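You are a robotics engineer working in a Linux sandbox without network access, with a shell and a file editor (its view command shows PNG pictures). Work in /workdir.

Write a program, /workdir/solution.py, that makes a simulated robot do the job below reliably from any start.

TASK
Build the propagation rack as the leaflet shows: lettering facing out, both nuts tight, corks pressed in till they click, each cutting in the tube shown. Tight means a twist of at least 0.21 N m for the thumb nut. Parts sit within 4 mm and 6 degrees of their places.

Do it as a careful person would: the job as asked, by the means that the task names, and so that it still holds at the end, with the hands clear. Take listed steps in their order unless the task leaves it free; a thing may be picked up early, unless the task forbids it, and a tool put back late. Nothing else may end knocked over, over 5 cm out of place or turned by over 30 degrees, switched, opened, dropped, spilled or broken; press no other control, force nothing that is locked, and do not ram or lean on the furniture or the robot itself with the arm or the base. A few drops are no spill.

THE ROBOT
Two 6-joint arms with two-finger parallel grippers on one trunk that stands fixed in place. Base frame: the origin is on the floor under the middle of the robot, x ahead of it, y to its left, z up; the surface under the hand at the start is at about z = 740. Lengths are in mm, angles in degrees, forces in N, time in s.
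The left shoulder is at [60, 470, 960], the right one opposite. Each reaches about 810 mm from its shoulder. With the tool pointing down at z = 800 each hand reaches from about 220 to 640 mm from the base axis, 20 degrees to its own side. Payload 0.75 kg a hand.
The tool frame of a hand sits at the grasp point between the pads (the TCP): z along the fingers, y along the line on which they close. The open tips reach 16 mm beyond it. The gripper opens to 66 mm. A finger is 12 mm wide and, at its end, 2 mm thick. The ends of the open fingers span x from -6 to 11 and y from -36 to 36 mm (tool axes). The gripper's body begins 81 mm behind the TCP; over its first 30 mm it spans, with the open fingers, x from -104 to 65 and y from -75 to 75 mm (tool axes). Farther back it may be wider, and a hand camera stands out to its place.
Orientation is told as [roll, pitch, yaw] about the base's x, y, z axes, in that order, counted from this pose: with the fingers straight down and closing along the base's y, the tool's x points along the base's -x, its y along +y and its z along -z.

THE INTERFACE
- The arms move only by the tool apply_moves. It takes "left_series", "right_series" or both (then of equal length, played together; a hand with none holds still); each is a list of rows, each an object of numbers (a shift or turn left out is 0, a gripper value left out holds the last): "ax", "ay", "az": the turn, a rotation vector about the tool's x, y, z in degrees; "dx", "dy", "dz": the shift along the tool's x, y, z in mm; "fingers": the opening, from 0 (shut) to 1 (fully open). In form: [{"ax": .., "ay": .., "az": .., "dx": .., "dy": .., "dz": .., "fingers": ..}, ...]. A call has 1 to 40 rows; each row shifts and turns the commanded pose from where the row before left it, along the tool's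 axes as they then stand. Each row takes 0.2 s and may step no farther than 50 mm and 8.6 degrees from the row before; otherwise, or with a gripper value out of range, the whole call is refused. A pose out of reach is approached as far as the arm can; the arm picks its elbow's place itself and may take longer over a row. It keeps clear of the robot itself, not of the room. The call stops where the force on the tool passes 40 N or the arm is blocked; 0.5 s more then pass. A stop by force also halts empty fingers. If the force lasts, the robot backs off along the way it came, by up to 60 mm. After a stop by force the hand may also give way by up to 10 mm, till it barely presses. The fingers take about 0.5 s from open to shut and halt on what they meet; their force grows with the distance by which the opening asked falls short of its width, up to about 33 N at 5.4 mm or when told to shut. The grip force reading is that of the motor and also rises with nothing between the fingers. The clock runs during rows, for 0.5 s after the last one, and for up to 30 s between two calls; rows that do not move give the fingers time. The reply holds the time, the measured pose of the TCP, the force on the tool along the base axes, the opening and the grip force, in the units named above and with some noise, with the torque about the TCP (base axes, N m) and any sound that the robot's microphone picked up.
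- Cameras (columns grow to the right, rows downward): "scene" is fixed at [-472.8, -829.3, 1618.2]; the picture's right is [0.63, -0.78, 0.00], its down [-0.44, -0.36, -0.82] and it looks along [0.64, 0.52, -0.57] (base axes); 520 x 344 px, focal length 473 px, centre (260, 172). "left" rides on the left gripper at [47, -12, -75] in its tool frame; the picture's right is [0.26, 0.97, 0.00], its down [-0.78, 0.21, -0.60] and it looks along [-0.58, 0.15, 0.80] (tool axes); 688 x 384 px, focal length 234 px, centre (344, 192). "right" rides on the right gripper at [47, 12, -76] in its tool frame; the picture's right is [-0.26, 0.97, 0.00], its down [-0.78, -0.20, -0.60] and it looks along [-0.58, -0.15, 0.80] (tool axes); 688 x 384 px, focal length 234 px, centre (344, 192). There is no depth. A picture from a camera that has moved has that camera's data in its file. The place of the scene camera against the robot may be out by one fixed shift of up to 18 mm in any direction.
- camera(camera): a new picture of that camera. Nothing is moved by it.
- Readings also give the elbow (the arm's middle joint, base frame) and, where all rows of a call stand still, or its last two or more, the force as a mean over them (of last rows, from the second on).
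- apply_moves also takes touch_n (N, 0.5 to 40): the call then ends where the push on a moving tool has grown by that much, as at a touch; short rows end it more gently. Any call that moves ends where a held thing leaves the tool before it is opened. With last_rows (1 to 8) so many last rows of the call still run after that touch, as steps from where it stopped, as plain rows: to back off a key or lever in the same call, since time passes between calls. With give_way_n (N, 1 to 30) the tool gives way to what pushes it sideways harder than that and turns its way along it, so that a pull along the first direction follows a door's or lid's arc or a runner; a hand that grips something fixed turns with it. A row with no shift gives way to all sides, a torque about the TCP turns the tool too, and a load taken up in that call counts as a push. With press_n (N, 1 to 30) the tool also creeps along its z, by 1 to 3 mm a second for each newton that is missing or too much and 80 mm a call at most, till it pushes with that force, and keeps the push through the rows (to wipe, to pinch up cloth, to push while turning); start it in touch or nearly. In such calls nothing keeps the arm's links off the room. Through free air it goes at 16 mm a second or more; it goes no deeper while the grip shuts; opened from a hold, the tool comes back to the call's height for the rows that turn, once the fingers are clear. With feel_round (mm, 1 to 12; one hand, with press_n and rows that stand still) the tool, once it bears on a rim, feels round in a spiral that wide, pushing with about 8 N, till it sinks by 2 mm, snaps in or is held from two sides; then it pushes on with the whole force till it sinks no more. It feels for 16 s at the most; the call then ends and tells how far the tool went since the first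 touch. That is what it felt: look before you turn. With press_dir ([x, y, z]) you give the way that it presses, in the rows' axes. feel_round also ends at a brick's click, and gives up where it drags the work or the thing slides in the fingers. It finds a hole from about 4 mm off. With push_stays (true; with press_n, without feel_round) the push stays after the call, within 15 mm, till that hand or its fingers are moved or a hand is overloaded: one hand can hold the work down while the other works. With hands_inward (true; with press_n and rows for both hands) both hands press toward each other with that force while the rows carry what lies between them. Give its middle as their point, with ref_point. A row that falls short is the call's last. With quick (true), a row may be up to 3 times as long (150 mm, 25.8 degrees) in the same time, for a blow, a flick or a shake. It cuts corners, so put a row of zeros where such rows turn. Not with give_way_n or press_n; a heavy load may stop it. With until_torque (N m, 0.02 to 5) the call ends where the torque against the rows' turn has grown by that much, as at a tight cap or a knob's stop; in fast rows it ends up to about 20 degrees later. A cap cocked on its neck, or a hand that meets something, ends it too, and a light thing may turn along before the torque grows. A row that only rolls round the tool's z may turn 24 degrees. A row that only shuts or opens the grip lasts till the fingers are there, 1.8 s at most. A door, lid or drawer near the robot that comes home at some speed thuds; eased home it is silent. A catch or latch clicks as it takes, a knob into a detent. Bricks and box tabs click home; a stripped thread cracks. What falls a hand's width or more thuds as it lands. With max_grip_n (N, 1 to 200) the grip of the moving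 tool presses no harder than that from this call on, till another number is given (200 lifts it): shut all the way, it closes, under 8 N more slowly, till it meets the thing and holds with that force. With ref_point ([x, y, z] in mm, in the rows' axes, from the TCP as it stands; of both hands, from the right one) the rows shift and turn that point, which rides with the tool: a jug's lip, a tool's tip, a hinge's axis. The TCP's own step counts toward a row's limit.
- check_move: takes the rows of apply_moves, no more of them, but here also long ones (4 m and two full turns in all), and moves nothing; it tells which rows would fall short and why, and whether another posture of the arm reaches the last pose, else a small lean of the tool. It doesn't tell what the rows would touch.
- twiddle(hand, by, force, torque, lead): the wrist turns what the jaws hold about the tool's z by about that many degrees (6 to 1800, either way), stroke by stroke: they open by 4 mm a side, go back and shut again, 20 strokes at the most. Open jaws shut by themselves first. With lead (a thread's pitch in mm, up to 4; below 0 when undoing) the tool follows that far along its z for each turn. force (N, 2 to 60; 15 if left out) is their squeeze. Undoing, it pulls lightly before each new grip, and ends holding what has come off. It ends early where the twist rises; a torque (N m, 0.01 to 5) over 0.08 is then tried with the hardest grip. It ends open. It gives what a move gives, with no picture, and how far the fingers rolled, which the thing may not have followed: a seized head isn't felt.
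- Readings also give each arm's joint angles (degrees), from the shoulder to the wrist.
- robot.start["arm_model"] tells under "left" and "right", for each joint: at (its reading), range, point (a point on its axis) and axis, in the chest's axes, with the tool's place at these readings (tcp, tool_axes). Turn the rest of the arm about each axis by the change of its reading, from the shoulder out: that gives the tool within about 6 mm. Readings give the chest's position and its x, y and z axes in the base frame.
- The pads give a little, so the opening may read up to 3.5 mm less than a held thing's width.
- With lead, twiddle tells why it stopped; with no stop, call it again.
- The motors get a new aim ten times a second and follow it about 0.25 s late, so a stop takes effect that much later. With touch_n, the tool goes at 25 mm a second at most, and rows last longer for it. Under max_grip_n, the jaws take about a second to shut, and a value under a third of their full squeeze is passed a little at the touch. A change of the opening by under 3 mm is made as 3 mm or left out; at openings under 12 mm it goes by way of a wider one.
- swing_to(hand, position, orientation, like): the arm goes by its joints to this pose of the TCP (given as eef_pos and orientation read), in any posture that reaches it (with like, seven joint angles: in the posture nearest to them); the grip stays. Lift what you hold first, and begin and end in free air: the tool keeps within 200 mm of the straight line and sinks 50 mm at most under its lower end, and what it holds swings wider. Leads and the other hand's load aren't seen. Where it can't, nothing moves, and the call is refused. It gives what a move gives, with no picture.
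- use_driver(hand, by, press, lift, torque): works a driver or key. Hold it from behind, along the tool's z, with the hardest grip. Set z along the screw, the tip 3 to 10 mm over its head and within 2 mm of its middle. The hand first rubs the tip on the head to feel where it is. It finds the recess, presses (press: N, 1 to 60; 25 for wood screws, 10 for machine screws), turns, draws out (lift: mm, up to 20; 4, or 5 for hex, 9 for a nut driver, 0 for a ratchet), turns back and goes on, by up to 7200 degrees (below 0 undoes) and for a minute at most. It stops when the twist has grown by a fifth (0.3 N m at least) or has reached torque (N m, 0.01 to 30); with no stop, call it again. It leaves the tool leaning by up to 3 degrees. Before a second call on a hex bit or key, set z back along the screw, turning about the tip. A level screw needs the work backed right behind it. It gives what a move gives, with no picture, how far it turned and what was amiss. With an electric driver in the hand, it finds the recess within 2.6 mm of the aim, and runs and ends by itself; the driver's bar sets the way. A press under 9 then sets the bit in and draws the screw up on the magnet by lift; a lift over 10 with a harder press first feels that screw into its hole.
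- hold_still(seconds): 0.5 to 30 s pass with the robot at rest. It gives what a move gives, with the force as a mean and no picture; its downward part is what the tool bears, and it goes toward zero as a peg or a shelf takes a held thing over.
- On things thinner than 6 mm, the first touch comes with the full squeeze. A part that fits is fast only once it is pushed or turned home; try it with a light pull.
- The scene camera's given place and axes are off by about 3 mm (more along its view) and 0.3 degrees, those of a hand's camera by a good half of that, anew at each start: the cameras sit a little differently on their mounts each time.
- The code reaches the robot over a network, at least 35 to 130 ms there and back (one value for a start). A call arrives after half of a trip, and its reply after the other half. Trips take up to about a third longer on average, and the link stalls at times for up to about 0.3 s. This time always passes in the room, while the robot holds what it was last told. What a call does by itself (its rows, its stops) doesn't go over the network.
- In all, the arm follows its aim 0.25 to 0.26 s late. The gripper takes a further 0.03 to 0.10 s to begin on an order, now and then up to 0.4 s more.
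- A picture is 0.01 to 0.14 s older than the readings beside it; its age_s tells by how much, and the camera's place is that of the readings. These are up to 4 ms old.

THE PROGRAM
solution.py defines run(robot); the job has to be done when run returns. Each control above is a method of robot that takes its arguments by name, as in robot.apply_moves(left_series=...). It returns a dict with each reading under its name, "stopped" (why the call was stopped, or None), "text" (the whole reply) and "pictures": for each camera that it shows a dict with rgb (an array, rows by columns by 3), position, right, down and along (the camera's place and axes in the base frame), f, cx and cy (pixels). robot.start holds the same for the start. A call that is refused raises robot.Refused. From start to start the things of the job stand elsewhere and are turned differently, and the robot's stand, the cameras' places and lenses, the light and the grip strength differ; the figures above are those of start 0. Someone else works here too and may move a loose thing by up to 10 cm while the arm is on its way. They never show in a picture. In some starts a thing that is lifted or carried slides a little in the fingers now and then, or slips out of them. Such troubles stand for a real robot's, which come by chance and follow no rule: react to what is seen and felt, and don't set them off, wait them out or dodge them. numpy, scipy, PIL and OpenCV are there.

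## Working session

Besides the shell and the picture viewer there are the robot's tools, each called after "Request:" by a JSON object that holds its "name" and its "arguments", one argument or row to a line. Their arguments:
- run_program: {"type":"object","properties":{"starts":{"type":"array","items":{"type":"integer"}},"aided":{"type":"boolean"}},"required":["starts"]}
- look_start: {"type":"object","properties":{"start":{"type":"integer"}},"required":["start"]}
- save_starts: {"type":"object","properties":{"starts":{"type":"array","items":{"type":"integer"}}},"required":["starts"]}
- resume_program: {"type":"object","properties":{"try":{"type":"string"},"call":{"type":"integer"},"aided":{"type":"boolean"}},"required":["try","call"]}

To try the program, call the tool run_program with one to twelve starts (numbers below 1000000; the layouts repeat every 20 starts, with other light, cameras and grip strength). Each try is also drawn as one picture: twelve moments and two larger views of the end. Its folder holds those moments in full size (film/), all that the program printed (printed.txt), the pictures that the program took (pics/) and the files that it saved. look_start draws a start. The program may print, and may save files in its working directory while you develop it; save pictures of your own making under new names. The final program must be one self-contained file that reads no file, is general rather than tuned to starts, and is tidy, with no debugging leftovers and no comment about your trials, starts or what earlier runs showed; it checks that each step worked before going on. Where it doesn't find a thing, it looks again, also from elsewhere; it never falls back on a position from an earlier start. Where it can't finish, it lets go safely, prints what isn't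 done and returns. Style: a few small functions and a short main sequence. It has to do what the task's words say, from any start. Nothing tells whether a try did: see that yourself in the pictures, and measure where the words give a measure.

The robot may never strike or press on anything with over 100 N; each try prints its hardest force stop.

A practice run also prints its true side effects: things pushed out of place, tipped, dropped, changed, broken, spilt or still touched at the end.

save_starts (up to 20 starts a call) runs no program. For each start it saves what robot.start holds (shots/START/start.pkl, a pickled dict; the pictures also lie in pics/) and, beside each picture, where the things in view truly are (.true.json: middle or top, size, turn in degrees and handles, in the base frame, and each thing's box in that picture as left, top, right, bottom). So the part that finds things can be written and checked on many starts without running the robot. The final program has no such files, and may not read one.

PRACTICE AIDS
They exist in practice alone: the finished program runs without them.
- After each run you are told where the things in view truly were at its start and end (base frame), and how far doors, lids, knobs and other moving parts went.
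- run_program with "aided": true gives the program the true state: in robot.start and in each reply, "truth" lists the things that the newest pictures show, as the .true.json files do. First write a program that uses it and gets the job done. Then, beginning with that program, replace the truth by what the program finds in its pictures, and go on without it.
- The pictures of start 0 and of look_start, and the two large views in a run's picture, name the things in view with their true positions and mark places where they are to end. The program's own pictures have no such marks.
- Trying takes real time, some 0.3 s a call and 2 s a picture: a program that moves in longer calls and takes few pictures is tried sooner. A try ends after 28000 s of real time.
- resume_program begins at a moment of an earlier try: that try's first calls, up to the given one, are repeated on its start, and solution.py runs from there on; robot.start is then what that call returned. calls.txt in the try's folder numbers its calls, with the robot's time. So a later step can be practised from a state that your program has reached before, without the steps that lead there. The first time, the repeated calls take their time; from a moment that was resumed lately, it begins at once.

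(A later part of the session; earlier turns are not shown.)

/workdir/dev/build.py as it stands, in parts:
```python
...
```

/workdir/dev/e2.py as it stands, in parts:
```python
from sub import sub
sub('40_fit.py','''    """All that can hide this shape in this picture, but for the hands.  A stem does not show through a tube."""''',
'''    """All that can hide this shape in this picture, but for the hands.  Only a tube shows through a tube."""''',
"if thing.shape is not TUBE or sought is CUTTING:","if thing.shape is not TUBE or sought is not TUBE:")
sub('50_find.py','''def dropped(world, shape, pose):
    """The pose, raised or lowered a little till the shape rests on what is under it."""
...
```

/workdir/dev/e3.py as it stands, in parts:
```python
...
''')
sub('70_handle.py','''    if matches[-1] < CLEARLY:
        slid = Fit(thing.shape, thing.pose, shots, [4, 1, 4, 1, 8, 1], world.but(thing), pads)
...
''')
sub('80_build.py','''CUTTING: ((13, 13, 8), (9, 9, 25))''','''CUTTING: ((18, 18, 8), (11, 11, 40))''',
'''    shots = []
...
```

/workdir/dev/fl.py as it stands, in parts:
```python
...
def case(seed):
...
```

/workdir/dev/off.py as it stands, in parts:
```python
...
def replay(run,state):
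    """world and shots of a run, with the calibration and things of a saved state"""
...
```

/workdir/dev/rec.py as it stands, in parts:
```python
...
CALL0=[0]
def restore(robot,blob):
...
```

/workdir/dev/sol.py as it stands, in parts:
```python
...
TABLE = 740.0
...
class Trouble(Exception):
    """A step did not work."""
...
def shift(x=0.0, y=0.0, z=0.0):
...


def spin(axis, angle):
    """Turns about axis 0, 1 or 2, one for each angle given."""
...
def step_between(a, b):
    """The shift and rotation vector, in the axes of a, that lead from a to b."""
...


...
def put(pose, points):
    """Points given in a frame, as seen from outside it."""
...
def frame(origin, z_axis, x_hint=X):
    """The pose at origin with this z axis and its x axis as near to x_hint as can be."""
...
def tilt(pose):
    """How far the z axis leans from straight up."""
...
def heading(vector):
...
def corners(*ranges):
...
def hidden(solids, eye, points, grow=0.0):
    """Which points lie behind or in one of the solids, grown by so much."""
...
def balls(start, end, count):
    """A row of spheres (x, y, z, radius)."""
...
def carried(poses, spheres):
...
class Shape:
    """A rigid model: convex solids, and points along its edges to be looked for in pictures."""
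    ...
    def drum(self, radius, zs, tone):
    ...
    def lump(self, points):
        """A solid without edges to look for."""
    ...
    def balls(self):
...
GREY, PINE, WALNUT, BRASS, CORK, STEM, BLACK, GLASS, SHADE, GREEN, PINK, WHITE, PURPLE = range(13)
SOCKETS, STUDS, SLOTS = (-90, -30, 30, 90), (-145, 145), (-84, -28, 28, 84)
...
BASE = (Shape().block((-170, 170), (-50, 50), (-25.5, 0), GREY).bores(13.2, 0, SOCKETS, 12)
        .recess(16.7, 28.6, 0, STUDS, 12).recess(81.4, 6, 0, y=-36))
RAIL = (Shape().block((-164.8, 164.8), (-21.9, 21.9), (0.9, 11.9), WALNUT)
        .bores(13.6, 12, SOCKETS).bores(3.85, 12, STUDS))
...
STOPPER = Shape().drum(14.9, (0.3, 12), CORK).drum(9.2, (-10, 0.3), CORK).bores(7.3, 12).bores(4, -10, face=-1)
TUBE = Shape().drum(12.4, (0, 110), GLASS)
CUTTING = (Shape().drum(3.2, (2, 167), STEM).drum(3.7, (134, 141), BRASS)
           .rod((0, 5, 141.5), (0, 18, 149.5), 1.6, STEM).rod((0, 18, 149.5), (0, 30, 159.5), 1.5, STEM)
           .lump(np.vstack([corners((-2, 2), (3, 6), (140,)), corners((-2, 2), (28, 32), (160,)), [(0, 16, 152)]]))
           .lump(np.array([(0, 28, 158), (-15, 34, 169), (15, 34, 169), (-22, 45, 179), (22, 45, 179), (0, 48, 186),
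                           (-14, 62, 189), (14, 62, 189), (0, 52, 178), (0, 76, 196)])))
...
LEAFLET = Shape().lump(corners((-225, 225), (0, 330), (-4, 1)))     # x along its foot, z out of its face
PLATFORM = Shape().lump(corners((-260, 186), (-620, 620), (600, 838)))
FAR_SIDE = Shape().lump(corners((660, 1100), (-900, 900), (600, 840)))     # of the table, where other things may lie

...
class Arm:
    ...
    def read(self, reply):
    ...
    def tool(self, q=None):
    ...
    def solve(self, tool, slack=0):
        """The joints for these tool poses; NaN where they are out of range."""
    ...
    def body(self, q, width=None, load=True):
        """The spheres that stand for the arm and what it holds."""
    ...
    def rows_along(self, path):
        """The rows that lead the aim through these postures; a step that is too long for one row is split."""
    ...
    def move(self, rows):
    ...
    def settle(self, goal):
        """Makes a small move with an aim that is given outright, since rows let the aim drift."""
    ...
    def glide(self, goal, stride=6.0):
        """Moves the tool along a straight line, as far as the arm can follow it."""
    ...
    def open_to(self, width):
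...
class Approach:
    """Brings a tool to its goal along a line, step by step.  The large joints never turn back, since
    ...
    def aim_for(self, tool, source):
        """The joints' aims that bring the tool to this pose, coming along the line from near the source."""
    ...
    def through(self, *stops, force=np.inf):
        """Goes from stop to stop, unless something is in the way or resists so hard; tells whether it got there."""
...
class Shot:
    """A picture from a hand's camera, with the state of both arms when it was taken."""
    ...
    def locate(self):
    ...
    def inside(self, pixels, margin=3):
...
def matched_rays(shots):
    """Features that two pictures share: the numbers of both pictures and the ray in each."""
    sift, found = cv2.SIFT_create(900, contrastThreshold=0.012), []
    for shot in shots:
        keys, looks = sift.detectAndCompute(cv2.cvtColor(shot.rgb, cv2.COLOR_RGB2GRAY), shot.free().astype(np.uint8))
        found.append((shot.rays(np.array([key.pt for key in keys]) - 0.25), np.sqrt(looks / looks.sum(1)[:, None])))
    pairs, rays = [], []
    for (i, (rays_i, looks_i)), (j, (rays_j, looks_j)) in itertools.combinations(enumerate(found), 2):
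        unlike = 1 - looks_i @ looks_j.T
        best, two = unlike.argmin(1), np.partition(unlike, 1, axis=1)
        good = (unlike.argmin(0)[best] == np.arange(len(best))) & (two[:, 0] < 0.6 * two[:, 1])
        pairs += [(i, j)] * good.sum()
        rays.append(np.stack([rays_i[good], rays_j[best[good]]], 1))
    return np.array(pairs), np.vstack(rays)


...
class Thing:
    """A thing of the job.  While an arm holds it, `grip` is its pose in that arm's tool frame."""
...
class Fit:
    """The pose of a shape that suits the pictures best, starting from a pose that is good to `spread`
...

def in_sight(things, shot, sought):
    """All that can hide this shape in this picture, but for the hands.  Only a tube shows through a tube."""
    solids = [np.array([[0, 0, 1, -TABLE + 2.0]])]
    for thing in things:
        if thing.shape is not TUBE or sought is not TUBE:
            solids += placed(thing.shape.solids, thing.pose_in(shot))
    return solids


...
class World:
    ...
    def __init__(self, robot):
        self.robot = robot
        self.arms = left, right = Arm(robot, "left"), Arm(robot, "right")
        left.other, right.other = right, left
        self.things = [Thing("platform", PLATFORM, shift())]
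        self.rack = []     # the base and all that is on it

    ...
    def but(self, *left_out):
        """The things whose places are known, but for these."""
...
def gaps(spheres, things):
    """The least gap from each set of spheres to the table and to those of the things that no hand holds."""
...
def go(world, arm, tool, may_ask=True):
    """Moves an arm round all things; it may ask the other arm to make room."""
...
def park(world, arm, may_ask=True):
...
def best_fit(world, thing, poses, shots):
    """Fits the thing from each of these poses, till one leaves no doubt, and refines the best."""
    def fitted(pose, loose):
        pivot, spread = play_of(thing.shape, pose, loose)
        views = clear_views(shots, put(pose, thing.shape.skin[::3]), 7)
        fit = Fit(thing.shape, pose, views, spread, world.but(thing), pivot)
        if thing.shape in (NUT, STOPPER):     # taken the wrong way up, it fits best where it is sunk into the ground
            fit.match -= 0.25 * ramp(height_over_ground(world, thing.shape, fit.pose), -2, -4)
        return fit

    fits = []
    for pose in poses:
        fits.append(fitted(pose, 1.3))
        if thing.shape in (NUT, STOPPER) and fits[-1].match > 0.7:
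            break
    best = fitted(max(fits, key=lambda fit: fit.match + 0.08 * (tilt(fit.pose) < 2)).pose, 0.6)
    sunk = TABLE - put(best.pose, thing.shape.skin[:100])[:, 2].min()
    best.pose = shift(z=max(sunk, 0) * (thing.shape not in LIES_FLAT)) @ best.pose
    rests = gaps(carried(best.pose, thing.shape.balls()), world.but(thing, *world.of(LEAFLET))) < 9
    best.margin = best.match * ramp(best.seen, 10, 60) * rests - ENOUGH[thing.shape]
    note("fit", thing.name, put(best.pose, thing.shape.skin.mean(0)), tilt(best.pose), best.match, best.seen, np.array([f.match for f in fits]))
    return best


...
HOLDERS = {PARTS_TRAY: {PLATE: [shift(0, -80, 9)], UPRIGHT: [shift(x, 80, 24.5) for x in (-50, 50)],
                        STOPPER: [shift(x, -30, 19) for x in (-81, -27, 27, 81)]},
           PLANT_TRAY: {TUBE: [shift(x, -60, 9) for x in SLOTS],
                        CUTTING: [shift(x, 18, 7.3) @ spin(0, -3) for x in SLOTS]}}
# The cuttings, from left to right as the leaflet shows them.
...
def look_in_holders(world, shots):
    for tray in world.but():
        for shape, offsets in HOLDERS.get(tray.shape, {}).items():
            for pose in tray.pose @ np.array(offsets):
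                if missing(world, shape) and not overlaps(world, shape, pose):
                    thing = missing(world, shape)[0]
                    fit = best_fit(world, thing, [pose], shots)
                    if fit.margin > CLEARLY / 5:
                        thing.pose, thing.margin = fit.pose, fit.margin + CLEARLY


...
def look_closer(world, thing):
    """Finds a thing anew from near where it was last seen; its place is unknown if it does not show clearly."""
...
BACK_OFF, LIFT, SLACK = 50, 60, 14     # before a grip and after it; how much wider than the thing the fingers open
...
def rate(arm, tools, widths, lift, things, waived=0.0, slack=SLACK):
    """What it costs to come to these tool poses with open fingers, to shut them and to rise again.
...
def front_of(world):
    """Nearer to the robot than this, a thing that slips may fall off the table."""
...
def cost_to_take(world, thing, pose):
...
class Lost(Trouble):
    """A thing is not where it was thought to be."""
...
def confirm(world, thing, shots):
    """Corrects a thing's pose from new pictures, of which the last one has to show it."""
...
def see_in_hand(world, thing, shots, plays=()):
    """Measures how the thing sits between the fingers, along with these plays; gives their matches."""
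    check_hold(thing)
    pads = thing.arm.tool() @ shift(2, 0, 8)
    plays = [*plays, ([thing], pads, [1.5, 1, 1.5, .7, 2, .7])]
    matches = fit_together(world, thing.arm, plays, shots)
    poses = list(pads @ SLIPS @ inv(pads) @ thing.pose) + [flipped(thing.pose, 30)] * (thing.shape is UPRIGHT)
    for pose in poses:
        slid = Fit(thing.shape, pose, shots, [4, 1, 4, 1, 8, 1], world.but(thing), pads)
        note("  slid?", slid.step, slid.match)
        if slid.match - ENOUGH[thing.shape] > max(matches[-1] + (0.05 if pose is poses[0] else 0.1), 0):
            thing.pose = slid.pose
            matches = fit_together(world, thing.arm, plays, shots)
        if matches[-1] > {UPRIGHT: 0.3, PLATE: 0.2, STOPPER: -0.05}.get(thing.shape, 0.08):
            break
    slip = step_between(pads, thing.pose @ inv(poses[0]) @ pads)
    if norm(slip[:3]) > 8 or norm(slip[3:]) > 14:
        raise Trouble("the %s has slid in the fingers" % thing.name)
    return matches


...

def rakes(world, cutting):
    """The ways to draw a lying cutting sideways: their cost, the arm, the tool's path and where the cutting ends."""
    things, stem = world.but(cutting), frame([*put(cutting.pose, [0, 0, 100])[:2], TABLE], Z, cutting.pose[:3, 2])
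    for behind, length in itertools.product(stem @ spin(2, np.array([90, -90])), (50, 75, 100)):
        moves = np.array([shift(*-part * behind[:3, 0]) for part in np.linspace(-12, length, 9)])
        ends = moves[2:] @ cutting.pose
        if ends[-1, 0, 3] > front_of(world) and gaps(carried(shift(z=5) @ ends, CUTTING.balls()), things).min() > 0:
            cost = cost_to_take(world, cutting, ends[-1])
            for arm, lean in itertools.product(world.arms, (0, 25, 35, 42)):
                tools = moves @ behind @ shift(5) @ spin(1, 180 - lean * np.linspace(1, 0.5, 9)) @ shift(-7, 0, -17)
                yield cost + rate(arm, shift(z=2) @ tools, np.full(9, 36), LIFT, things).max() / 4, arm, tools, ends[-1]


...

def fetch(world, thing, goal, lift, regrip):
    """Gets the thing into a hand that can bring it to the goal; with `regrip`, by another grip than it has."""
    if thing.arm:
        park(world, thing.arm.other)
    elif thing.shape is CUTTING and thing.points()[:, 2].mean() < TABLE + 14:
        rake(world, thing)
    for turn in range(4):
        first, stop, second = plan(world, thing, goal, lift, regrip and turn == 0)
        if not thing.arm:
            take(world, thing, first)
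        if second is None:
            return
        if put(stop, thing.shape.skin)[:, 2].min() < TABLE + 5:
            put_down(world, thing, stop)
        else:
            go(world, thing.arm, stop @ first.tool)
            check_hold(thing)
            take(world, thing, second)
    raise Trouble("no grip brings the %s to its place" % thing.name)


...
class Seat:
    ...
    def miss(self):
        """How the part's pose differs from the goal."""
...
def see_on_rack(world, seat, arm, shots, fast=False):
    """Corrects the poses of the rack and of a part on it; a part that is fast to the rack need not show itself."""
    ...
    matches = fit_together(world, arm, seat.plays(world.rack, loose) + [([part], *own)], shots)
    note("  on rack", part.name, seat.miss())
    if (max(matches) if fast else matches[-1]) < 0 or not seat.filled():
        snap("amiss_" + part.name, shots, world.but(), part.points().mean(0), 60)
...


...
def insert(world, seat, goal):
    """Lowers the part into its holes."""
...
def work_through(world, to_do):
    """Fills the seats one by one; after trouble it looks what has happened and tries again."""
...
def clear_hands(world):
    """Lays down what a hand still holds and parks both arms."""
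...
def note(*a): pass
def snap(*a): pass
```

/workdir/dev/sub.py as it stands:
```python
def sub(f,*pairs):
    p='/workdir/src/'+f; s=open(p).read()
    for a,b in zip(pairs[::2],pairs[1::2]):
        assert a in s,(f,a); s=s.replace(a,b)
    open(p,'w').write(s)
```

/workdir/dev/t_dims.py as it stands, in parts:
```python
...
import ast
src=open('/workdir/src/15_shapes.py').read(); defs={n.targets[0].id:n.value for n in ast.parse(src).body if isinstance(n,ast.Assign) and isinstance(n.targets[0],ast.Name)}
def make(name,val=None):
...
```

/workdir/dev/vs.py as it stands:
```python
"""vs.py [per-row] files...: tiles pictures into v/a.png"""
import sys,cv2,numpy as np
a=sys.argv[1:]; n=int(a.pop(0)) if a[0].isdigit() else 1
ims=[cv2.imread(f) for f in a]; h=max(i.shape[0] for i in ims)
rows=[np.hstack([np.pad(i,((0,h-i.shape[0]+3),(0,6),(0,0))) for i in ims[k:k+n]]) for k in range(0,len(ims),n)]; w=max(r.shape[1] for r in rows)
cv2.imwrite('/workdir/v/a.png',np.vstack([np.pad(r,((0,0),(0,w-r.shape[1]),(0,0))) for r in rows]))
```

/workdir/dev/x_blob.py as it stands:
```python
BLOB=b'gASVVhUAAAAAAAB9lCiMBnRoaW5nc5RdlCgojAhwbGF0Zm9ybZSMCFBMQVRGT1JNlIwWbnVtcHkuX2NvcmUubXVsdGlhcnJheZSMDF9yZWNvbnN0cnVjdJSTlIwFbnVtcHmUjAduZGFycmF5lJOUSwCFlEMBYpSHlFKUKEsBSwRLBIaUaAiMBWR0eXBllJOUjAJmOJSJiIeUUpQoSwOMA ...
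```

```bash
cd /workdir/dev; export OMP_NUM_THREADS=1 OPENBLAS_NUM_THREADS=1; cat > /tmp/e1.py <<'E'
from sub import sub
sub('15_shapes.py','''PLATFORM = Shape().lump(corners((-260, 186), (-620, 620), (600, 838)))
''','''PLATFORM = Shape().lump(corners((-260, 177), (-620, 620), (773, 836)))     # of the robot; it overhangs the table
PLATFORM.line(*corners((177,), (-450, 450), (773,)), X, -Z, BLACK)
PLATFORM.line(*corners((177,), (-450, 450), (836,)), X, Z, BLACK)
''','''TUBE = Shape().drum(12.4, (0, 110), GLASS)
''','''TUBE, BAND = Shape().drum(12.4, (0, 110), GLASS), 95     # a pale band runs round it at that height
''')
sub('45_world.py','Thing("platform", PLATFORM, shift())','Thing("platform", PLATFORM, shift(9))')
sub('55_survey.py','''    for shot in shots:
        shot.locate()
''','''    for shot in shots:
        shot.locate()
    world.things[0].pose = shift(2, 0, 1) @ Fit(PLATFORM, shift(), shots, [6, 0, 1, 0, 0, .3]).pose
''')
sub('40_fit.py','''def in_sight(things, shot, sought):''','''def by_band(world, thing, pose, shots):
    """A tube's outline hardly tells how high it is; this moves its pose along it to where its band shows."""
    if thing.shape is not TUBE:
        return pose
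    rises = np.arange(-30, 30.1, 0.5)
    line, score = np.c_[np.full(len(rises), 12.4), 0 * rises, BAND + rises], 0 * rises[7:-7]
    for shot in shots:
        points = put(pose @ spin(2, heading(put(inv(pose), shot.eye)) + np.arange(-48, 49, 8)), line)
        pixels, blockers = shot.pixels(points), shot.blockers + in_sight(world.but(thing), shot, TUBE)
        seen = shot.inside(pixels) & ~hidden(blockers, shot.eye, np.vstack(points), 0.5).reshape(len(points), -1)
        colours = cv2.remap(shot.rgb, np.float32(pixels), None, cv2.INTER_LINEAR) + shot.white / 20
        warmth = ndimage.uniform_filter1d(np.log(colours[..., 0] / colours[..., 2]), 3)
        stripe = np.clip((warmth[:, 7:-7] - np.maximum(warmth[:, :-14], warmth[:, 14:])) / 0.06, -0.33, 1)
        score += (stripe * (seen[:, 7:-7] & seen[:, :-14] & seen[:, 14:])).mean(0)
    rise = rises[7:-7][score.argmax()]
    lead_over_rest = score.max() - score[abs(rises[7:-7] - rise) > 3].max()
    note("  band", rise, lead_over_rest)
    return pose @ shift(z=rise) if abs(rise) > 2 and lead_over_rest > 0.5 else pose


def in_sight(things, shot, sought):''')
sub('50_find.py','''    best = fitted(max(fits, key=lambda fit: fit.match + 0.08 * (tilt(fit.pose) < 2)).pose, 0.6)
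''','''    best = max(fits, key=lambda fit: fit.match + 0.08 * (tilt(fit.pose) < 2))
    best = fitted(by_band(world, thing, best.pose, shots), 0.6)
''')
sub('56_all.py','''                        CUTTING: [shift(x, 18, 7.3) @ spin(0, -3) for x in SLOTS]}}''','''                        CUTTING: [shift(x, 18, 7.3) @ spin(0, -3) for x in SLOTS]},
           BASE: {TUBE: [shift(x, 12, -7) for x in SOCKETS]}}''','''    for tray in world.but():
        for shape, offsets in HOLDERS.get(tray.shape, {}).items():
            for pose in tray.pose @ np.array(offsets):''','''    for holder in world.but()[::-1]:
        for shape, offsets in HOLDERS.get(holder.shape, {}).items():
            for pose in holder.pose @ np.array(offsets):''')
sub('70_handle.py','''        raise Trouble("the %s has slid in the fingers" % thing.name)
    return matches''','''        raise Trouble("the %s has slid in the fingers" % thing.name)
    thing.pose = by_band(world, thing, thing.pose, shots)
    return matches''')
sub('80_build.py','''    note("  on rack", part.name, seat.miss())
''','''    part.pose = by_band(world, part, part.pose, shots)
    note("  on rack", part.name, seat.miss())
''')
s=open('../src/70_handle.py').read()
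a,b=s.index('def rakes('),s.index('def fetch(')
s=s[:a]+'''# For raking: the thing's middle with x along it, the fingers' width, and how far behind the middle they are set down.
RAKES = {CUTTING: (shift(z=100) @ spin(1, 90), 36, 17), RAIL: (shift(), 42, 1)}


def rakes(world, thing):
    """The ways to draw a lying thing sideways: their cost, the arm, the tool's path and where the thing ends."""
    middle, width, start = RAKES[thing.shape]
    things, middle = world.but(thing), frame([*(thing.pose @ middle)[:2, 3], TABLE], Z, (thing.pose @ middle)[:3, 0])
    for behind, length in itertools.product(middle @ spin(2, np.array([90, -90])), (50, 75, 100)):
        moves = np.array([shift(*-part * behind[:3, 0]) for part in np.linspace(-12, length, 9)])
        ends = moves[2:] @ thing.pose
        if (ends[-1, 0, 3] > min(front_of(world), thing.pose[0, 3])
                and gaps(carried(shift(z=5) @ ends, thing.shape.balls()), things).min() > 0):
            cost = cost_to_take(world, thing, ends[-1])
            for arm, lean in itertools.product(world.arms, (0, 25, 35, 42, 49)):
                leans = spin(1, 180 - lean * np.linspace(1, 0.5, 9))
                tools = moves @ behind @ shift(start - 12) @ leans @ shift(-7, 0, -17)
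                yield cost + rate(arm, shift(z=2) @ tools, np.full(9, width), 10, things).max() / 4, arm, tools, ends[-1]


def rake(world, thing):
    """Draws a thing to where it is easier to get at: the fingertips go behind a stem or into the rail's holes."""
    now = cost_to_take(world, thing, thing.pose)
    ways = rakes(world, thing) if now > (4 if thing.shape is CUTTING else 12) else ()
    cost, arm, tools, end = min(ways, key=lambda way: way[0], default=[np.inf] * 4)
    note("  rake", now, cost)
    if cost < now:
        park(world, arm.other)
        arm.open_to(RAKES[thing.shape][1] + SLACK)
        go(world, arm, tools[0] @ shift(z=-BACK_OFF))
        confirm(world, thing, [Shot(arm)])
        way = Approach(arm, tools[0], tools[0, :3, 2], (7, 0, 17))
        way.through(32, 22, 15, 9, 4, 0, -3)
        snap("rake_" + thing.name, [Shot(arm)], world.but(), tools[0, :3, 3], 60)
        arm.move(arm.rows_along([way.aim_for(*shift(z=-3) @ pair) for pair in zip(tools[1:], tools)]) + [{}])
        note("  raked", step_between(tools[-1], arm.tool()), arm.force)
        arm.glide(arm.tool() @ shift(z=-BACK_OFF))
        thing.pose = end
        raise Lost(thing)


'''+s[b:]
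s=s.replace("elif thing.shape is CUTTING and thing.points()","elif thing.shape in RAKES and thing.points()")
open('../src/70_handle.py','w').write(s)
E
PYTHONPATH=.:$PYTHONPATH python3 /tmp/e1.py; cd ..; python3 dev/build.py -; cat dev/res.sh; cat > /tmp/t9.py <<'E'
import sys; sys.path.insert(0,'/workdir/dev')
import sol, replay, cv2, glob,os; from sol import *
np.set_printoptions(precision=2,suppress=True,linewidth=250)
sol.note=lambda *a:print(*a); sol.snap=lambda *a:None
(W,t,sh),_,_=replay.case('/workdir/cases/049_start705/0271_closer_rail.pkl')
W.things[0].pose=shift(2,0,1)@Fit(PLATFORM,shift(),sh,[6,0,1,0,0,.3]).pose; print(W.things[0].pose[:3,3])
sol.look_at=lambda *a:sh
p=t.pose
for k in range(4):
    t.pose=p; look_closer(W,t); print(t.pose is not None and t.pose[:3,3],t.margin)
print(cost_to_take(W,t,t.pose))
for c,arm,tools,end in rakes(W,t): print(round(c,2),arm.side,tilt(tools[0]@spin(0,180)).round(),end[:3,3])
(W,t,sh),_,_=replay.case('/workdir/cases/049_start715/1221_closer_tube.pkl')
look_closer(W,t); print(t.pose,t.margin)
E
python3 /tmp/t9.py
```

```text
2291 lines
#!/bin/bash
# res.sh RUN STATE [STEPS]: builds a resume from that state; prints the call number
cd /workdir; R=$(ls -d runs/$1*); C=$(grep -a "^STEP.* state $2 call" $R/out.txt | sed 's/.* call \([0-9]*\).*/\1/')
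python3 dev/blob.py $R/state_$2.pkl; echo "CALL=$C; STEPS=${3:-99}" >> dev/x_blob.py; python3 dev/build.py dev/x_blob.py dev/x_res.py; echo $R call $C
[-2.18  0.   -0.2 ]
fit rail [255.21 -99.55 747.01] 0.3664747998573122 0.010510310652515162 707.7640440610859 [0.01]
fit rail [171.4  -84.04 746.01] 0.06878562441896773 0.705074804639599 417.93458026960343 [0.7 0.7]
[171.4  -84.04 739.61] 0.28507480463959906
fit rail [255.21 -99.55 747.01] 0.3664747998573122 0.010510310652515162 707.7640440610859 [0.01]
fit rail [171.43 -84.16 746.03] 0.03647584882302206 0.6946724618547332 417.50483421880847 [0.71 0.71]
[171.42 -84.17 739.63] 0.2746724618547332
fit rail [255.21 -99.55 747.01] 0.3664747998573122 0.010510310652515162 707.7640440610859 [0.01]
fit rail [171.39 -84.2  746.02] 0.03204090293797597 0.7047483711888843 417.4717888061259 [0.7 0.7]
[171.38 -84.21 739.62] 0.28474837118888435
fit rail [255.21 -99.55 747.01] 0.3664747998573122 0.010510310652515162 707.7640440610859 [0.01]
fit rail [171.4  -84.06 746.02] 0.06375063013250408 0.6997856821773275 417.9503739561995 [0.69 0.69]
[171.4  -84.07 739.62] 0.2797856821773275
inf
inf left 0.0 [221.26 -80.37 739.62]
inf left 25.0 [221.26 -80.37 739.62]
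inf left 35.0 [221.26 -80.37 739.62]
inf left 42.0 [221.26 -80.37 739.62]
inf left 49.0 [221.26 -80.37 739.62]
inf right 0.0 [221.26 -80.37 739.62]
inf right 25.0 [221.26 -80.37 739.62]
inf right 35.0 [221.26 -80.37 739.62]
inf right 42.0 [221.26 -80.37 739.62]
inf right 49.0 [221.26 -80.37 739.62]
inf left 0.0 [246.19 -78.51 739.62]
inf left 25.0 [246.19 -78.51 739.62]
inf left 35.0 [246.19 -78.51 739.62]
inf left 42.0 [246.19 -78.51 739.62]
inf left 49.0 [246.19 -78.51 739.62]
inf right 0.0 [246.19 -78.51 739.62]
inf right 25.0 [246.19 -78.51 739.62]
inf right 35.0 [246.19 -78.51 739.62]
inf right 42.0 [246.19 -78.51 739.62]
inf right 49.0 [246.19 -78.51 739.62]
inf left 0.0 [271.12 -76.66 739.62]
inf left 25.0 [271.12 -76.66 739.62]
inf left 35.0 [271.12 -76.66 739.62]
inf left 42.0 [271.12 -76.66 739.62]
inf left 49.0 [271.12 -76.66 739.62]
inf right 0.0 [271.12 -76.66 739.62]
inf right 25.0 [271.12 -76.66 739.62]
inf right 35.0 [271.12 -76.66 739.62]
inf right 42.0 [271.12 -76.66 739.62]
inf right 49.0 [271.12 -76.66 739.62]
  band 9.5 0.35090889343935994
fit tube [481.16 -52.97 795.56] 3.1709234333178684 0.22786976794905411 172.83659451059054 [0.2]
  band -12.5 0.1918963835007597
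fit tube [ 424.21 -272.34  804.07] 1.5557792702420845 0.20248466477290933 37.4840397916622 [0.18]
  band -24.5 0.2610510161961071
fit tube [ 422.78 -329.15  804.67] 0.3937843315762907 0.24158787926038106 22.5 [0.22]
  band -26.5 0.0
fit tube [ 419.95 -385.05  805.27] 0.874736481325677 0.17307622246274645 7.438229898234699 [0.11]
  band 6.5 1.6301448013830593
fit tube [518.64 -61.57 818.29] 3.877705425197342 0.3388686792428061 181.0724509116887 [0.37]
[[ -0.04   1.    -0.06 522.1 ]
 [ -1.    -0.04  -0.02 -60.2 ]
 [ -0.03   0.06   1.   763.41]
 [  0.     0.     0.     1.  ]] 0.3388686792428061
```

```bash
cd /workdir; export OMP_NUM_THREADS=1 OPENBLAS_NUM_THREADS=1; cat > /tmp/t9.py <<'E'
import sys; sys.path.insert(0,'/workdir/dev')
import sol, replay, cv2, glob,os; from sol import *
np.set_printoptions(precision=1,suppress=True,linewidth=250)
sol.note=lambda *a:None; sol.snap=lambda *a:None
(W,t,sh),_,_=replay.case('/workdir/cases/049_start705/0271_closer_rail.pkl')
W.things[0].pose=shift(2,0,1)@Fit(PLATFORM,shift(),sh,[6,0,1,0,0,.3]).pose; print(W.things[0].pose[:3,3])
sol.look_at=lambda *a:sh
look_closer(W,t)
for dx in range(50,110,10): print(dx,cost_to_take(W,t,shift(dx)@t.pose))
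for c,arm,tools,end in list(rakes(W,t))[-10:]:
    q=arm.solve(tools,60)
    print(arm.side,tilt(tools[0]@spin(0,180)).round(),q[0],q[-1])
    for w in [tools,shift(z=5)@tools,tools@shift(z=-18),tools@shift(z=-50),shift(z=10)@tools]:
        print('    ',gaps(arm.body(arm.solve(shift(z=2)@w,60),56,load=False),W.but(t)))
E
python3 /tmp/t9.py
```

```text
[-2.2  0.  -0.2]
50 inf
60 inf
70 1.9884992893188667
80 1.272731055173429
90 1.118009764092363
100 1.0971710030371662
left 0.0 [-78.7  57.8  54.2  -2.6  66.4  93.3] [-67.7  64.5  40.4  -2.6  73.4 104.3]
     [-35.8 -32.8 -18.8  -4.8   2.    2.    2.    2.    2. ]
     [-34.2 -30.8 -18.8  -4.8   7.    7.    7.    7.    7. ]
     [-31.8 -24.5 -17.8  -4.8   9.1  20.   20.   20.   20. ]
     [-23.9 -14.1  -4.8   3.4  14.2  23.1  30.   30.   30. ]
     [-38.4 -25.8 -18.8  -4.8   9.1  12.   12.   12.   12. ]
left 25.0 [-69.6  64.5  44.  -27.2  77.9 108.9] [-63.4  72.6  24.7 -14.3  85.7 109.7]
     [-15.   -3.1   2.5   2.4   2.4   2.4   2.3   2.3   2.3]
     [-15.   -3.1   7.5   7.4   7.4   7.4   7.3   7.3   7.3]
     [-7.6  4.1 15.6 19.3 19.4 19.6 19.7 19.8 19.9]
     [ 5.4 16.8 27.4 30.  30.  30.  30.  30.   nan]
     [-15.2  -3.1   8.9  12.4  12.4  12.4  12.3  12.3  12.3]
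left 35.0 [-66.5  70.1  35.9 -35.7  85.4 111.6] [nan nan nan nan nan nan]
     [-7.6  2.6  2.6  2.5  2.5  2.5  2.5  nan  nan]
     [-9.7  1.8  7.6  7.5  7.5  7.5  7.5  nan  nan]
     [-2.5  9.2 18.  18.4 18.7 18.9  nan  nan  nan]
     [14.3 26.5 30.  30.   nan  nan  nan  nan  nan]
     [-9.7  1.8 12.6 12.5 12.5 12.5 12.5  nan  nan]
left 42.0 [-64.5  75.9  27.2 -41.6  91.8 111.4] [nan nan nan nan nan nan]
     [-5.   2.6  2.6  2.6  nan  nan  nan  nan  nan]
     [-5.9  4.4  7.6  7.6  nan  nan  nan  nan  nan]
     [ 1.  11.5  nan  nan  nan  nan  nan  nan  nan]
     [nan nan nan nan nan nan nan nan nan]
     [-5.9  2.2 12.6 12.6  nan  nan  nan  nan  nan]
left 49.0 [nan nan nan nan nan nan] [nan nan nan nan nan nan]
     [nan nan nan nan nan nan nan nan nan]
     [nan nan nan nan nan nan nan nan nan]
     [nan nan nan nan nan nan nan nan nan]
     [nan nan nan nan nan nan nan nan nan]
     [nan nan nan nan nan nan nan nan nan]
right 0.0 [  74.5   30.8  109.3    1.1   38.4 -108.3] [  60.8   37.1   96.2    1.1   45.2 -122. ]
     [-35.8 -32.8 -18.8  -4.8   2.    2.    2.    2.    2. ]
     [-34.2 -30.8 -18.8  -4.8   7.    7.    7.    7.    7. ]
     [-31.8 -24.5 -17.8  -4.8   9.1  20.   20.   20.   20. ]
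     [-23.9 -14.1  -4.8   3.4  14.2  23.1  30.   30.   30. ]
     [-38.4 -25.8 -18.8  -4.8   9.1  12.   12.   12.   12. ]
right 25.0 [  63.    38.    98.9   26.3   57.4 -136.1] [  56.    41.4   88.3   12.8   57.  -133.7]
     [-15.   -3.1   2.5   2.4   2.4   2.4   2.3   2.3   2.3]
     [-15.   -3.1   7.5   7.4   7.4   7.4   7.3   7.3   7.3]
     [-7.6  4.1 15.6 19.3 19.4 19.6 19.7 19.8 19.9]
     [ 5.4 16.8 27.4 30.  30.  30.  30.  30.  30. ]
     [-15.2  -3.1   8.9  12.4  12.4  12.4  12.3  12.3  12.3]
right 35.0 [  59.4   42.8   93.6   31.9   66.7 -141.5] [  54.3   43.6   84.7   16.3   62.2 -136.7]
     [-7.6  2.6  2.6  2.5  2.5  2.5  2.5  2.4  2.4]
     [-9.7  1.8  7.6  7.5  7.5  7.5  7.5  7.4  7.4]
     [-2.5  9.2 18.  18.4 18.7 18.9 19.2 19.4 19.5]
     [14.3 26.5 30.  30.  30.  30.  30.  30.  30. ]
     [-9.7  1.8 12.6 12.5 12.5 12.5 12.5 12.4 12.4]
right 42.0 [  57.2   46.6   89.5   35.1   73.4 -144.1] [  53.2   45.4   82.    18.4   66.  -138.5]
     [-5.   2.6  2.6  2.6  2.6  2.5  2.5  2.5  2.4]
     [-5.9  4.4  7.6  7.6  7.6  7.5  7.5  7.5  7.4]
     [ 1.  11.5 17.  17.5 17.9 18.3 18.7 19.  19.2]
     [19.9 30.  30.  30.  30.  30.  30.  30.  30. ]
     [-5.9  2.2 12.6 12.6 12.6 12.5 12.5 12.5 12.4]
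right 49.0 [  55.4   50.7   85.2   38.    80.1 -145.9] [  52.1   47.2   79.2   20.4   69.8 -139.9]
     [-2.3  2.6  2.6  2.6  2.6  2.6  2.6  2.5  2.5]
     [-2.3  6.9  7.6  7.6  7.6  7.6  7.6  7.5  7.4]
     [ 4.4 13.8 15.8 16.4 17.  17.6 15.1 13.9 18.8]
     [25.  30.  30.  25.9 23.8 30.  30.  30.  30. ]
     [-4.8  4.  12.6 12.6 12.6 12.6 12.6 12.5 12.4]
```

```bash
cd /workdir/dev; export OMP_NUM_THREADS=1 OPENBLAS_NUM_THREADS=1; cat > /tmp/e1.py <<'E'
from sub import sub
sub('70_handle.py','RAIL: (shift(), 42, 1)}','RAIL: (shift(), 42, -4)}','''                yield cost + rate(arm, shift(z=2) @ tools, np.full(9, width), 10, things).max() / 4, arm, tools, ends[-1]''','''                effort = rate(arm, shift(z=2) @ tools, np.full(9, width), 0, things, 1.0).max() / 4
                yield cost + effort, arm, tools, ends[-1]''','(0, 25, 35, 42, 49)','(0, 25, 35, 42, 49, 56)')
E
PYTHONPATH=.:$PYTHONPATH python3 /tmp/e1.py; cd ..; python3 dev/build.py -; cat > /tmp/t9.py <<'E'
import sys; sys.path.insert(0,'/workdir/dev')
import sol, replay, cv2, glob,os; from sol import *
np.set_printoptions(precision=1,suppress=True,linewidth=250)
sol.note=lambda *a:None; sol.snap=lambda *a:None
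(W,t,sh),_,_=replay.case('/workdir/cases/049_start705/0271_closer_rail.pkl')
W.things[0].pose=shift(2,0,1)@Fit(PLATFORM,shift(),sh,[6,0,1,0,0,.3]).pose; print(W.things[0].pose[:3,3])
sol.look_at=lambda *a:sh
look_closer(W,t); p=t.pose
for dx in (-4,0,10,25,40,60):
  for dy,a in ((0,0),(100,-4),(-80,-15)):
    t.pose=shift(dx+(a<-10)*25,dy)@p@spin(2,a)
    c,arm,tools,end=min(rakes(W,t),key=lambda w:w[0]); print(dx,dy,a,round(cost_to_take(W,t,t.pose),1),round(c,2),arm.side,tilt(tools[0]@spin(0,180)).round(),end[:3,3])
E
python3 /tmp/t9.py; cat dev/x_res.py; cat dev/blob.py; ls dev
```

```text
2292 lines
[-2.2  0.  -0.2]
-4 0 0 inf 3.58 right 56.0 [242.2 -78.5 739.6]
-4 100 -4 inf inf left 0.0 [217.4  16.2 739.6]
-4 -80 -15 inf 1.87 right 35.0 [ 266.1 -178.   739.6]
0 0 0 inf 2.76 right 56.0 [246.2 -78.5 739.6]
0 100 -4 inf inf left 0.0 [221.4  16.2 739.6]
0 -80 -15 inf 1.86 right 25.0 [ 270.1 -178.   739.6]
10 0 0 inf 1.84 right 42.0 [281.1 -76.6 739.6]
def run(robot):
    CALL0[0]=CALL; W,todo=restore(robot,BLOB)
    for _ in range(STEPS):
        if todo:
            seat=next_seat(W,todo); note("STEP",seat.part.name,keep(W,todo)); build(W,seat); todo.remove(seat)
    clear_hands(W)
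"""blob.py state.pkl -> dev/x_blob.py"""
import sys,base64
open('/workdir/dev/x_blob.py','w').write('BLOB=%r\n'%base64.b64encode(open(sys.argv[1],'rb').read()))
__pycache__
ba.py
blob.py
boxfit.py
build.py
dry.py
e1.py
e2.py
e3.py
errfit.py
errfit2.py
fing.py
fing2.py
fl.py
geo0.py
kin0.py
lib0.py
o.sh
off.py
plot.py
rec.py
replay.py
res.sh
sheet.py
sol.py
st.py
sub.py
t_14.py
t_14b.py
t_a.py
t_aside.py
t_b.py
t_b9.py
t_c.py
t_c5.py
t_cal.py
t_cal2.py
t_chk.py
t_cloth.py
t_col.py
t_col2.py
t_d.py
t_dims.py
t_f4.py
t_find.py
t_flex.py
t_g14.py
t_hand.py
t_j.py
t_j2.py
t_j3.py
t_j4.py
t_j5.py
t_joint.py
t_lag.py
t_lag2.py
t_lag3.py
t_lag4.py
t_lag5.py
t_leaf.py
t_leafpic.py
t_let.py
t_line.py
t_ly.py
t_ly2.py
t_meet.py
t_meet2.py
t_nut.py
t_plan.py
t_plan2.py
t_plat.py
t_r2.py
t_reach.py
t_rec.py
t_route.py
t_short.py
t_side.py
t_stalk.py
t_table.py
t_tmp.py
t_tone.py
t_tray.py
t_unused.py
t_v.py
tr.sh
vs.py
x_1.py
x_2.py
x_blob.py
x_drift.py
x_exp.py
x_fine.py
x_meet.py
x_nut.py
x_rep.py
x_res.py
x_survey.py
x_t.pyTraceback (most recent call last):
  File "/tmp/t9.py", line 12, in <module>
    c,arm,tools,end=min(rakes(W,t),key=lambda w:w[0]); print(dx,dy,a,round(cost_to_take(W,t,t.pose),1),round(c,2),arm.side,tilt(tools[0]@spin(0,180)).round(),end[:3,3])
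                    ~~~^^^^^^^^^^^^^^^^^^^^^^^^^^^^^^
ValueError: min() iterable argument is empty
```

```bash
cd /workdir; export OMP_NUM_THREADS=1 OPENBLAS_NUM_THREADS=1; sed -i 's/    c,arm,tools,end=min(rakes(W,t),key=lambda w:w\[0\]);/    if not list(rakes(W,t)): print(dx,dy,"none",[(o.name,gaps(carried(shift(50,0,5)@t.pose,RAIL.balls()),[o]).round()) for o in W.but(t) if gaps(carried(shift(50,0,5)@t.pose,RAIL.balls()),[o])<0]); continue\n&/; s/(100,-4)/(50,-4)/' /tmp/t9.py; python3 /tmp/t9.py; cat dev/rec.py
```

```text
[-2.2  0.  -0.2]
-4 0 0 inf 3.58 right 56.0 [242.2 -78.5 739.6]
-4 50 -4 inf 3.2 right 49.0 [267.4 -33.6 739.6]
-4 -80 -15 inf 1.87 right 35.0 [ 266.1 -178.   739.6]
0 0 0 inf 2.76 right 56.0 [246.2 -78.5 739.6]
0 50 -4 inf 2.4 right 56.0 [246.4 -33.7 739.6]
0 -80 -15 inf 1.86 right 25.0 [ 270.1 -178.   739.6]
10 0 0 inf 1.84 right 42.0 [281.1 -76.6 739.6]
10 50 -4 inf 1.83 right 35.0 [281.4 -33.6 739.6]
10 -80 -15 inf 1.93 right 35.0 [ 255.5 -173.4  739.6]
25 0 0 inf 1.78 right 35.0 [296.1 -76.6 739.6]
25 50 -4 inf 1.79 right 25.0 [271.4 -33.7 739.6]
25 -80 -15 inf 1.85 right 35.0 [ 270.5 -173.4  739.6]
40 0 0 inf 1.78 right 35.0 [286.2 -78.5 739.6]
40 50 -4 inf 1.79 right 25.0 [261.4 -33.8 739.6]
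40 -80 none [('plant tray', np.float64(-3.0))]
60 0 0 inf 1.78 right 25.0 [281.3 -80.3 739.6]
60 50 -4 inf 1.79 right 25.0 [281.4 -33.8 739.6]
60 -80 none [('plant tray', np.float64(-8.0)), ('tube', np.float64(-1.0))]
import pickle,time as _time,traceback,os,sys
np.set_printoptions(precision=2,suppress=True,linewidth=190)
cv2.setNumThreads(1)
def say(*a):
    with open('out.txt','a') as f: print(*a,file=f)
class Recorder:
    def __init__(s,robot):
        s._r=robot; s.start=robot.start; s.Refused=robot.Refused; s.log=[('start',{},s.slim(robot.start))]; s.calls=0
    def slim(s,r):
        return {k:({c:{a:b for a,b in p.items() if a!='rgb'} for c,p in v.items()} if k=='pictures' else v) for k,v in r.items()}
    def __getattr__(s,name):
        f=getattr(s._r,name)
        def call(**k):
            s.calls+=1
            try: r=f(**k)
            except s.Refused as e:
                s.log.append((name,k,str(e))); say('REFUSED',name,str(e)[:300]); raise
            s.log.append((name,k,s.slim(r))); return r
        return call
def recorded(run):
    def outer(robot):
        global REC
        REC=Recorder(robot); t=_time.process_time()
        try: run(REC)
        except BaseException:
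            say(traceback.format_exc()); print(traceback.format_exc()[-600:])
        finally:
            say('cpu',round(_time.process_time()-t,1),'calls',REC.calls); pickle.dump(REC.log,open('rec.pkl','wb'))
    return outer
def overlay(shot,things,at,mm,px=330):
    r=min(mm*shot.f/norm(at-shot.eye)*1.2,340); s=px/2/r; x,y=shot.pixels(at)
    M=np.array([[s,0,px/2-s*x],[0,s,px/2-s*y]]); im=cv2.warpAffine(shot.rgb[:,:,::-1].copy(),M,(px,px),flags=cv2.INTER_CUBIC)
    im=(255*(im/max(np.percentile(im,99),1)).clip(0,1)**.65).astype('u1')
    for t in things:
        p=t.pose_in(shot); c=edge_clues(t.shape,p,p,shot,in_sight([o for o in things if o is not t],shot,t.shape),3)
        if c:
            for u,a in zip(c[4],c[5]):
                u=M@np.r_[u,1]; a=a[::-1]*[1,-1]*2
                if abs(u).max()<999: cv2.line(im,tuple(((u-a)*16).astype(int)),tuple(((u+a)*16).astype(int)),(255,255,0) if t.arm else (255,0,255),1,cv2.LINE_AA,4)
    return im[::-1,::-1]
SNAPS=[0]
def snap(tag,shots,things,at,mm=40):
    SNAPS[0]+=1; os.makedirs('snap',exist_ok=True)
    cv2.imwrite('snap/%03d_%s.png'%(SNAPS[0],tag.replace(' ','_')),np.hstack([overlay(s,things,at,mm) for s in shots]))
import re
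def txt(r): return '| '+' '.join(l for l in r['text'].split('\n') if not re.match(r'(left|right|chest|time)',l))[:330]+' t%.0f'%r['time']+''.join(' F%s'%np.array(r[k]) for k in r if 'mean force' in k)
def note(*a): say(*[np.round(x,2) if isinstance(x,(float,np.floating)) else txt(x) if isinstance(x,dict) else x for x in a])
SHAPES={k:v for k,v in globals().items() if isinstance(v,Shape)}
def keep(W,todo):
    name={v:k for k,v in SHAPES.items()}; I=W.things.index; tag=19-len(todo); t=[r['time'] for n,k,r in REC.log if isinstance(r,dict) and 'time' in r][-1]
    pickle.dump(dict(things=[(t.name,name[t.shape],t.rest,t.arm and t.arm.side,t.grip,t.width,t.margin,t.colours) for t in W.things],rack=[I(t) for t in W.rack],
        seats=[(I(s.part),I(s.base),[I(h) for h in s.hosts],s.offset,s.entries) for s in todo],
        arms=[(a.errors,a.cast,a.mount,a.aim,True,a.shoulder) for a in W.arms]),open('state_%s.pkl'%tag,'wb'))
    return 'state %d call %d t %.0f'%(tag,REC.calls+CALL0[0],t)
CALL0=[0]
def restore(robot,blob):
    import base64
    S=pickle.loads(base64.b64decode(blob)); robot.start=dict(robot.start); robot.start.setdefault('pictures',{})
    for s in('left','right'): robot.start['pictures'].setdefault(s,dict(position=[0,0,0],along=[0,0,1],right=[1,0,0]))
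    robot.start.setdefault('arm_model',{s:{'point':[0,[0,0,0]]} for s in('left','right')})
    W=World(robot); W.things=T=[]
    for a,v in zip(W.arms,S['arms']): a.errors,a.cast,a.mount,a.aim,a.sure_of_aim,a.shoulder=v; a.read(robot.start)
    for n,sh,rest,side,grip,width,margin,colours in S['things']:
        t=W.add(n,SHAPES[sh],rest); t.grip,t.width,t.margin,t.colours=grip,width,margin,colours
        if side: t.arm=W.arms[side=='right']; t.arm.held=t
    W.rack=[T[i] for i in S['rack']]
    return W,[Seat(T[p],T[b],[T[h] for h in hs],o,e) for p,b,hs,o,e in S['seats']]
```

```bash
cd /workdir; python3 dev/blob.py runs/049_start705/state_4.pkl; cat > dev/x_t.py <<'E'
def run(robot):
    CALL0[0]=271; W,todo=restore(robot,BLOB); W.things[0].pose=shift(-2.2,0,-.2)
    for a in W.arms: a.aim=a.read_pose; a.settle(a.q)
    work_through(W,todo[:1])
    clear_hands(W)
E
python3 dev/build.py dev/x_blob.py dev/x_t.py; sed -n 268,274p runs/049_start705/calls.txt
```

```text
2300 lines
268 500.8 s camera
269 506.9 s apply_moves
270 508.0 s hold_still
271 508.1 s camera
272 515.2 s apply_moves
273 516.5 s apply_moves
274 518.5 s apply_moves
```

Request:
{"name": "resume_program", "arguments": {
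  "try": "049_start705",
  "call": 271
}}

```text
start 705: the program ran to its end; ended at 725 s after 107 calls; force stops 0; side effects: none; picture: runs/050_start705/film.png
truly, at the start (base frame, mm): rack base middle [423.0, -73.0, 753.0], turned -84.0 degrees; rack rail middle [259.0, -100.0, 746.0], turned -86.0 degrees; name plate middle [285.0, 255.0, 770.0], turned -90.0 degrees; rack upright middle [445.0, 305.0, 798.0], turned -90.0 degrees; rack upright middle [445.0, 205.0, 798.0], turned -90.0 degrees; rooting tube middle [315.0, -318.0, 804.0], turned -89.0 degrees; green cutting middle [437.0, -426.0, 845.0], turned -89.0 degrees; rooting tube middle [316.0, -374.0, 804.0], turned -89.0 degrees; pink cutting middle [434.0, -314.0, 845.0], turned -89.0 degrees; rooting tube middle [318.0, -430.0, 804.0], turned -89.0 degrees; white cutting middle [439.0, -482.0, 845.0], turned -89.0 degrees; rooting tube middle [319.0, -486.0, 804.0], turned -89.0 degrees; purple cutting middle [436.0, -370.0, 845.0], turned -89.0 degrees; thumb nut middle [388.0, 300.0, 757.0], turned -90.0 degrees; thumb nut middle [384.0, 376.0, 750.0], turned 176.0 degrees; bored cork middle [335.0, 336.0, 760.0], turned -90.0 degrees
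truly, at the end (base frame, mm): rack base middle [423.0, -73.0, 753.0], turned -84.0 degrees; rack rail middle [434.0, -71.0, 833.0], turned -84.0 degrees; name plate middle [387.0, -77.0, 772.0], turned -84.0 degrees; rack upright middle [420.0, 73.0, 800.0], turned -84.0 degrees; rack upright middle [450.0, -215.0, 800.0], turned 96.0 degrees; rooting tube middle [315.0, -318.0, 804.0], turned -89.0 degrees; green cutting middle [437.0, -426.0, 845.0], turned -89.0 degrees; rooting tube middle [316.0, -374.0, 804.0], turned -89.0 degrees; pink cutting middle [434.0, -314.0, 845.0], turned -89.0 degrees; rooting tube middle [318.0, -430.0, 804.0], turned -89.0 degrees; white cutting middle [439.0, -482.0, 845.0], turned -89.0 degrees; rooting tube middle [319.0, -486.0, 804.0], turned -89.0 degrees; purple cutting middle [436.0, -370.0, 845.0], turned -89.0 degrees; bored cork middle [335.0, 282.0, 760.0], turned -90.0 degrees; bored cork middle [335.0, 228.0, 760.0], turned -90.0 degrees; bored cork middle [363.0, 127.0, 754.0], turned 175.0 degrees
```

```bash
cd /workdir; cut -c1-150 runs/050_start705/out.txt | head -70; ls runs/050_start705/snap; python3 dev/vs.py 2 runs/050_start705/snap/*{closer,rake}*.png
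```

```text
STEP rail state 18 call 273 t 510
  rake 1.22 inf
  plan rail 2.02 inf
  together 
     rail [0. 0. 0. 0. 0. 0.] [-0.41]
  together 
     rail [0. 0. 0. 0. 0. 0.] [-0.41]
TROUBLE rail the rail is not where it was 
fit rail [ 253.05 -100.49  746.83] 0.29 0.01 638.57 [0.01]
fit rail [169.82 -84.66 746.66] 0.06 0.73 418.5 [0.73 0.73]
AGAIN rail
  rake inf 3.17
  together 
     rail [-1.01  0.47 -0.85 -0.02 -0.18  0.17] [0.28]
    settled 51.28 [ 0.26 -0.51 -0.   -0.14 -0.02 -0.07]
    stop 32 [-0.19 -0.93 -0.23] 0.11
    stop 22 [1.89 1.61 2.02] -0.18
    stop 15 [-1.4   0.99  2.47] -0.08
    stop 9 [-1.7   2.63  3.48] -0.23
    stop 4 [2.28 2.9  6.72] -0.04
    stop 0 [5.43 3.28 9.33] 0.07
  raked [-15.89  -7.57   1.48  -0.65   1.38  -1.36] [-8.6 -4.1 13.9]
TROUBLE rail the rail is not where it was 
fit rail [264.04 -72.74 746.06] 0.1 0.63 713.83 [0.63]
AGAIN rail
  rake 1.1 inf
  plan rail 1.9 inf
  together 
     rail [-0.82  0.6   0.3   0.47 -0.28  0.03] [0.32]
take rail right lean 0.45 width 44.0
    settled 51.1 [ 0.37 -0.58  0.   -0.1  -0.11 -0.1 ]
    stop 32 [2.05 1.17 0.96] -0.24
    stop 20 [0.31 0.98 0.95] 0.02
    stop 10 [-0.09  0.9   0.74] -0.0
    stop 4 [0.62 0.32 0.84] -0.11
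    stop 0 [-0.25 -0.88 -0.74] -0.03
  shut [ 0.95  0.34  0.83 -0.29  0.43 -0.03] 43.2
  together 
     base [ 0.37  0.34 -1.51 -0.01  0.1   0.17]
     upright [-0.68 -0.17 -0.06 -0.07  0.25  0.01]
     upright [ 0.16 -0.05 -0.14  0.01  0.01 -0.32]
     rail [ 0.12 -1.43  0.65 -0.52 -0.44  0.11]
     shot [ 0.35  0.09  1.01  0.09  0.11 -0.01]
     shot [-0.24 -0.08  2.79  0.06 -0.17  0.02] [0.2  0.44 0.51 0.4 ]
  slid? [ 0.11  2.01 -0.8   0.96 -0.09  0.09] 0.8
    settled 37.04 [ 0.15 -0.17  0.   -0.29  0.33 -0.21]
    stop 41.0 [-1.02 -0.89 -6.24] -0.22
    stop 35.0 [-0.37 -0.21 -0.17] -0.12
    stop 30.0 [ 0.05 -0.03  2.21] -0.04
    stop 27.0 [0.52 0.97 1.7 ] -0.04
    stop 24.5 [-0.53 -0.27 -0.48] -0.07
    stop 20.02 [-0.17  0.26  0.78] -0.08
    stop 16.8 [-0.17 -0.14  0.5 ] 0.01
    stop 13.3 [0.11 0.46 1.29] 0.0
    stop 10.59 [-0.33 -0.53 -0.7 ] -0.02
    stop 5.89 [0.04 0.26 0.59] -0.02
    stop 2.49 [0.54 0.51 1.48] -0.03
    stop -0.03 [-0.31 -0.23  0.52] -0.05
    stop -3.52 [-0.32 -0.33  3.5 ] -0.05
    stop -4.02 [-0.32 -0.33  4.  ] -0.05
  worked -0.02 2
  together 
     base [ 0.32  0.21  0.1  -0.01 -0.03 -0.08]
     rail [-0.03 -0.33 -0.03 -0.11 -0.12  0.01]
     upright [ 0.02  0.09 -0.01 -0.08  0.02 -0.  ]
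     upright [ 0.07 -0.16 -0.03  0.07  0.04  0.  ]
     rail [-0.03 -0.33 -0.14 -0.16 -0.19  0.13]
     shot [-0.74 -0.07 -2.64  0.03  0.13 -0.05] [0.17 0.34 0.05 0.5  0.34]
  on rack rail [-0.02 -0.86 -0.15 -0.28 -0.34  0.18]
cpu 25.6 calls 107
001_lost_rail.png
002_closer_rail.png
003_rake_rail.png
004_closer_rail.png
005_take_rail.png
006_up_rail.png
007_seated_rail.png
```

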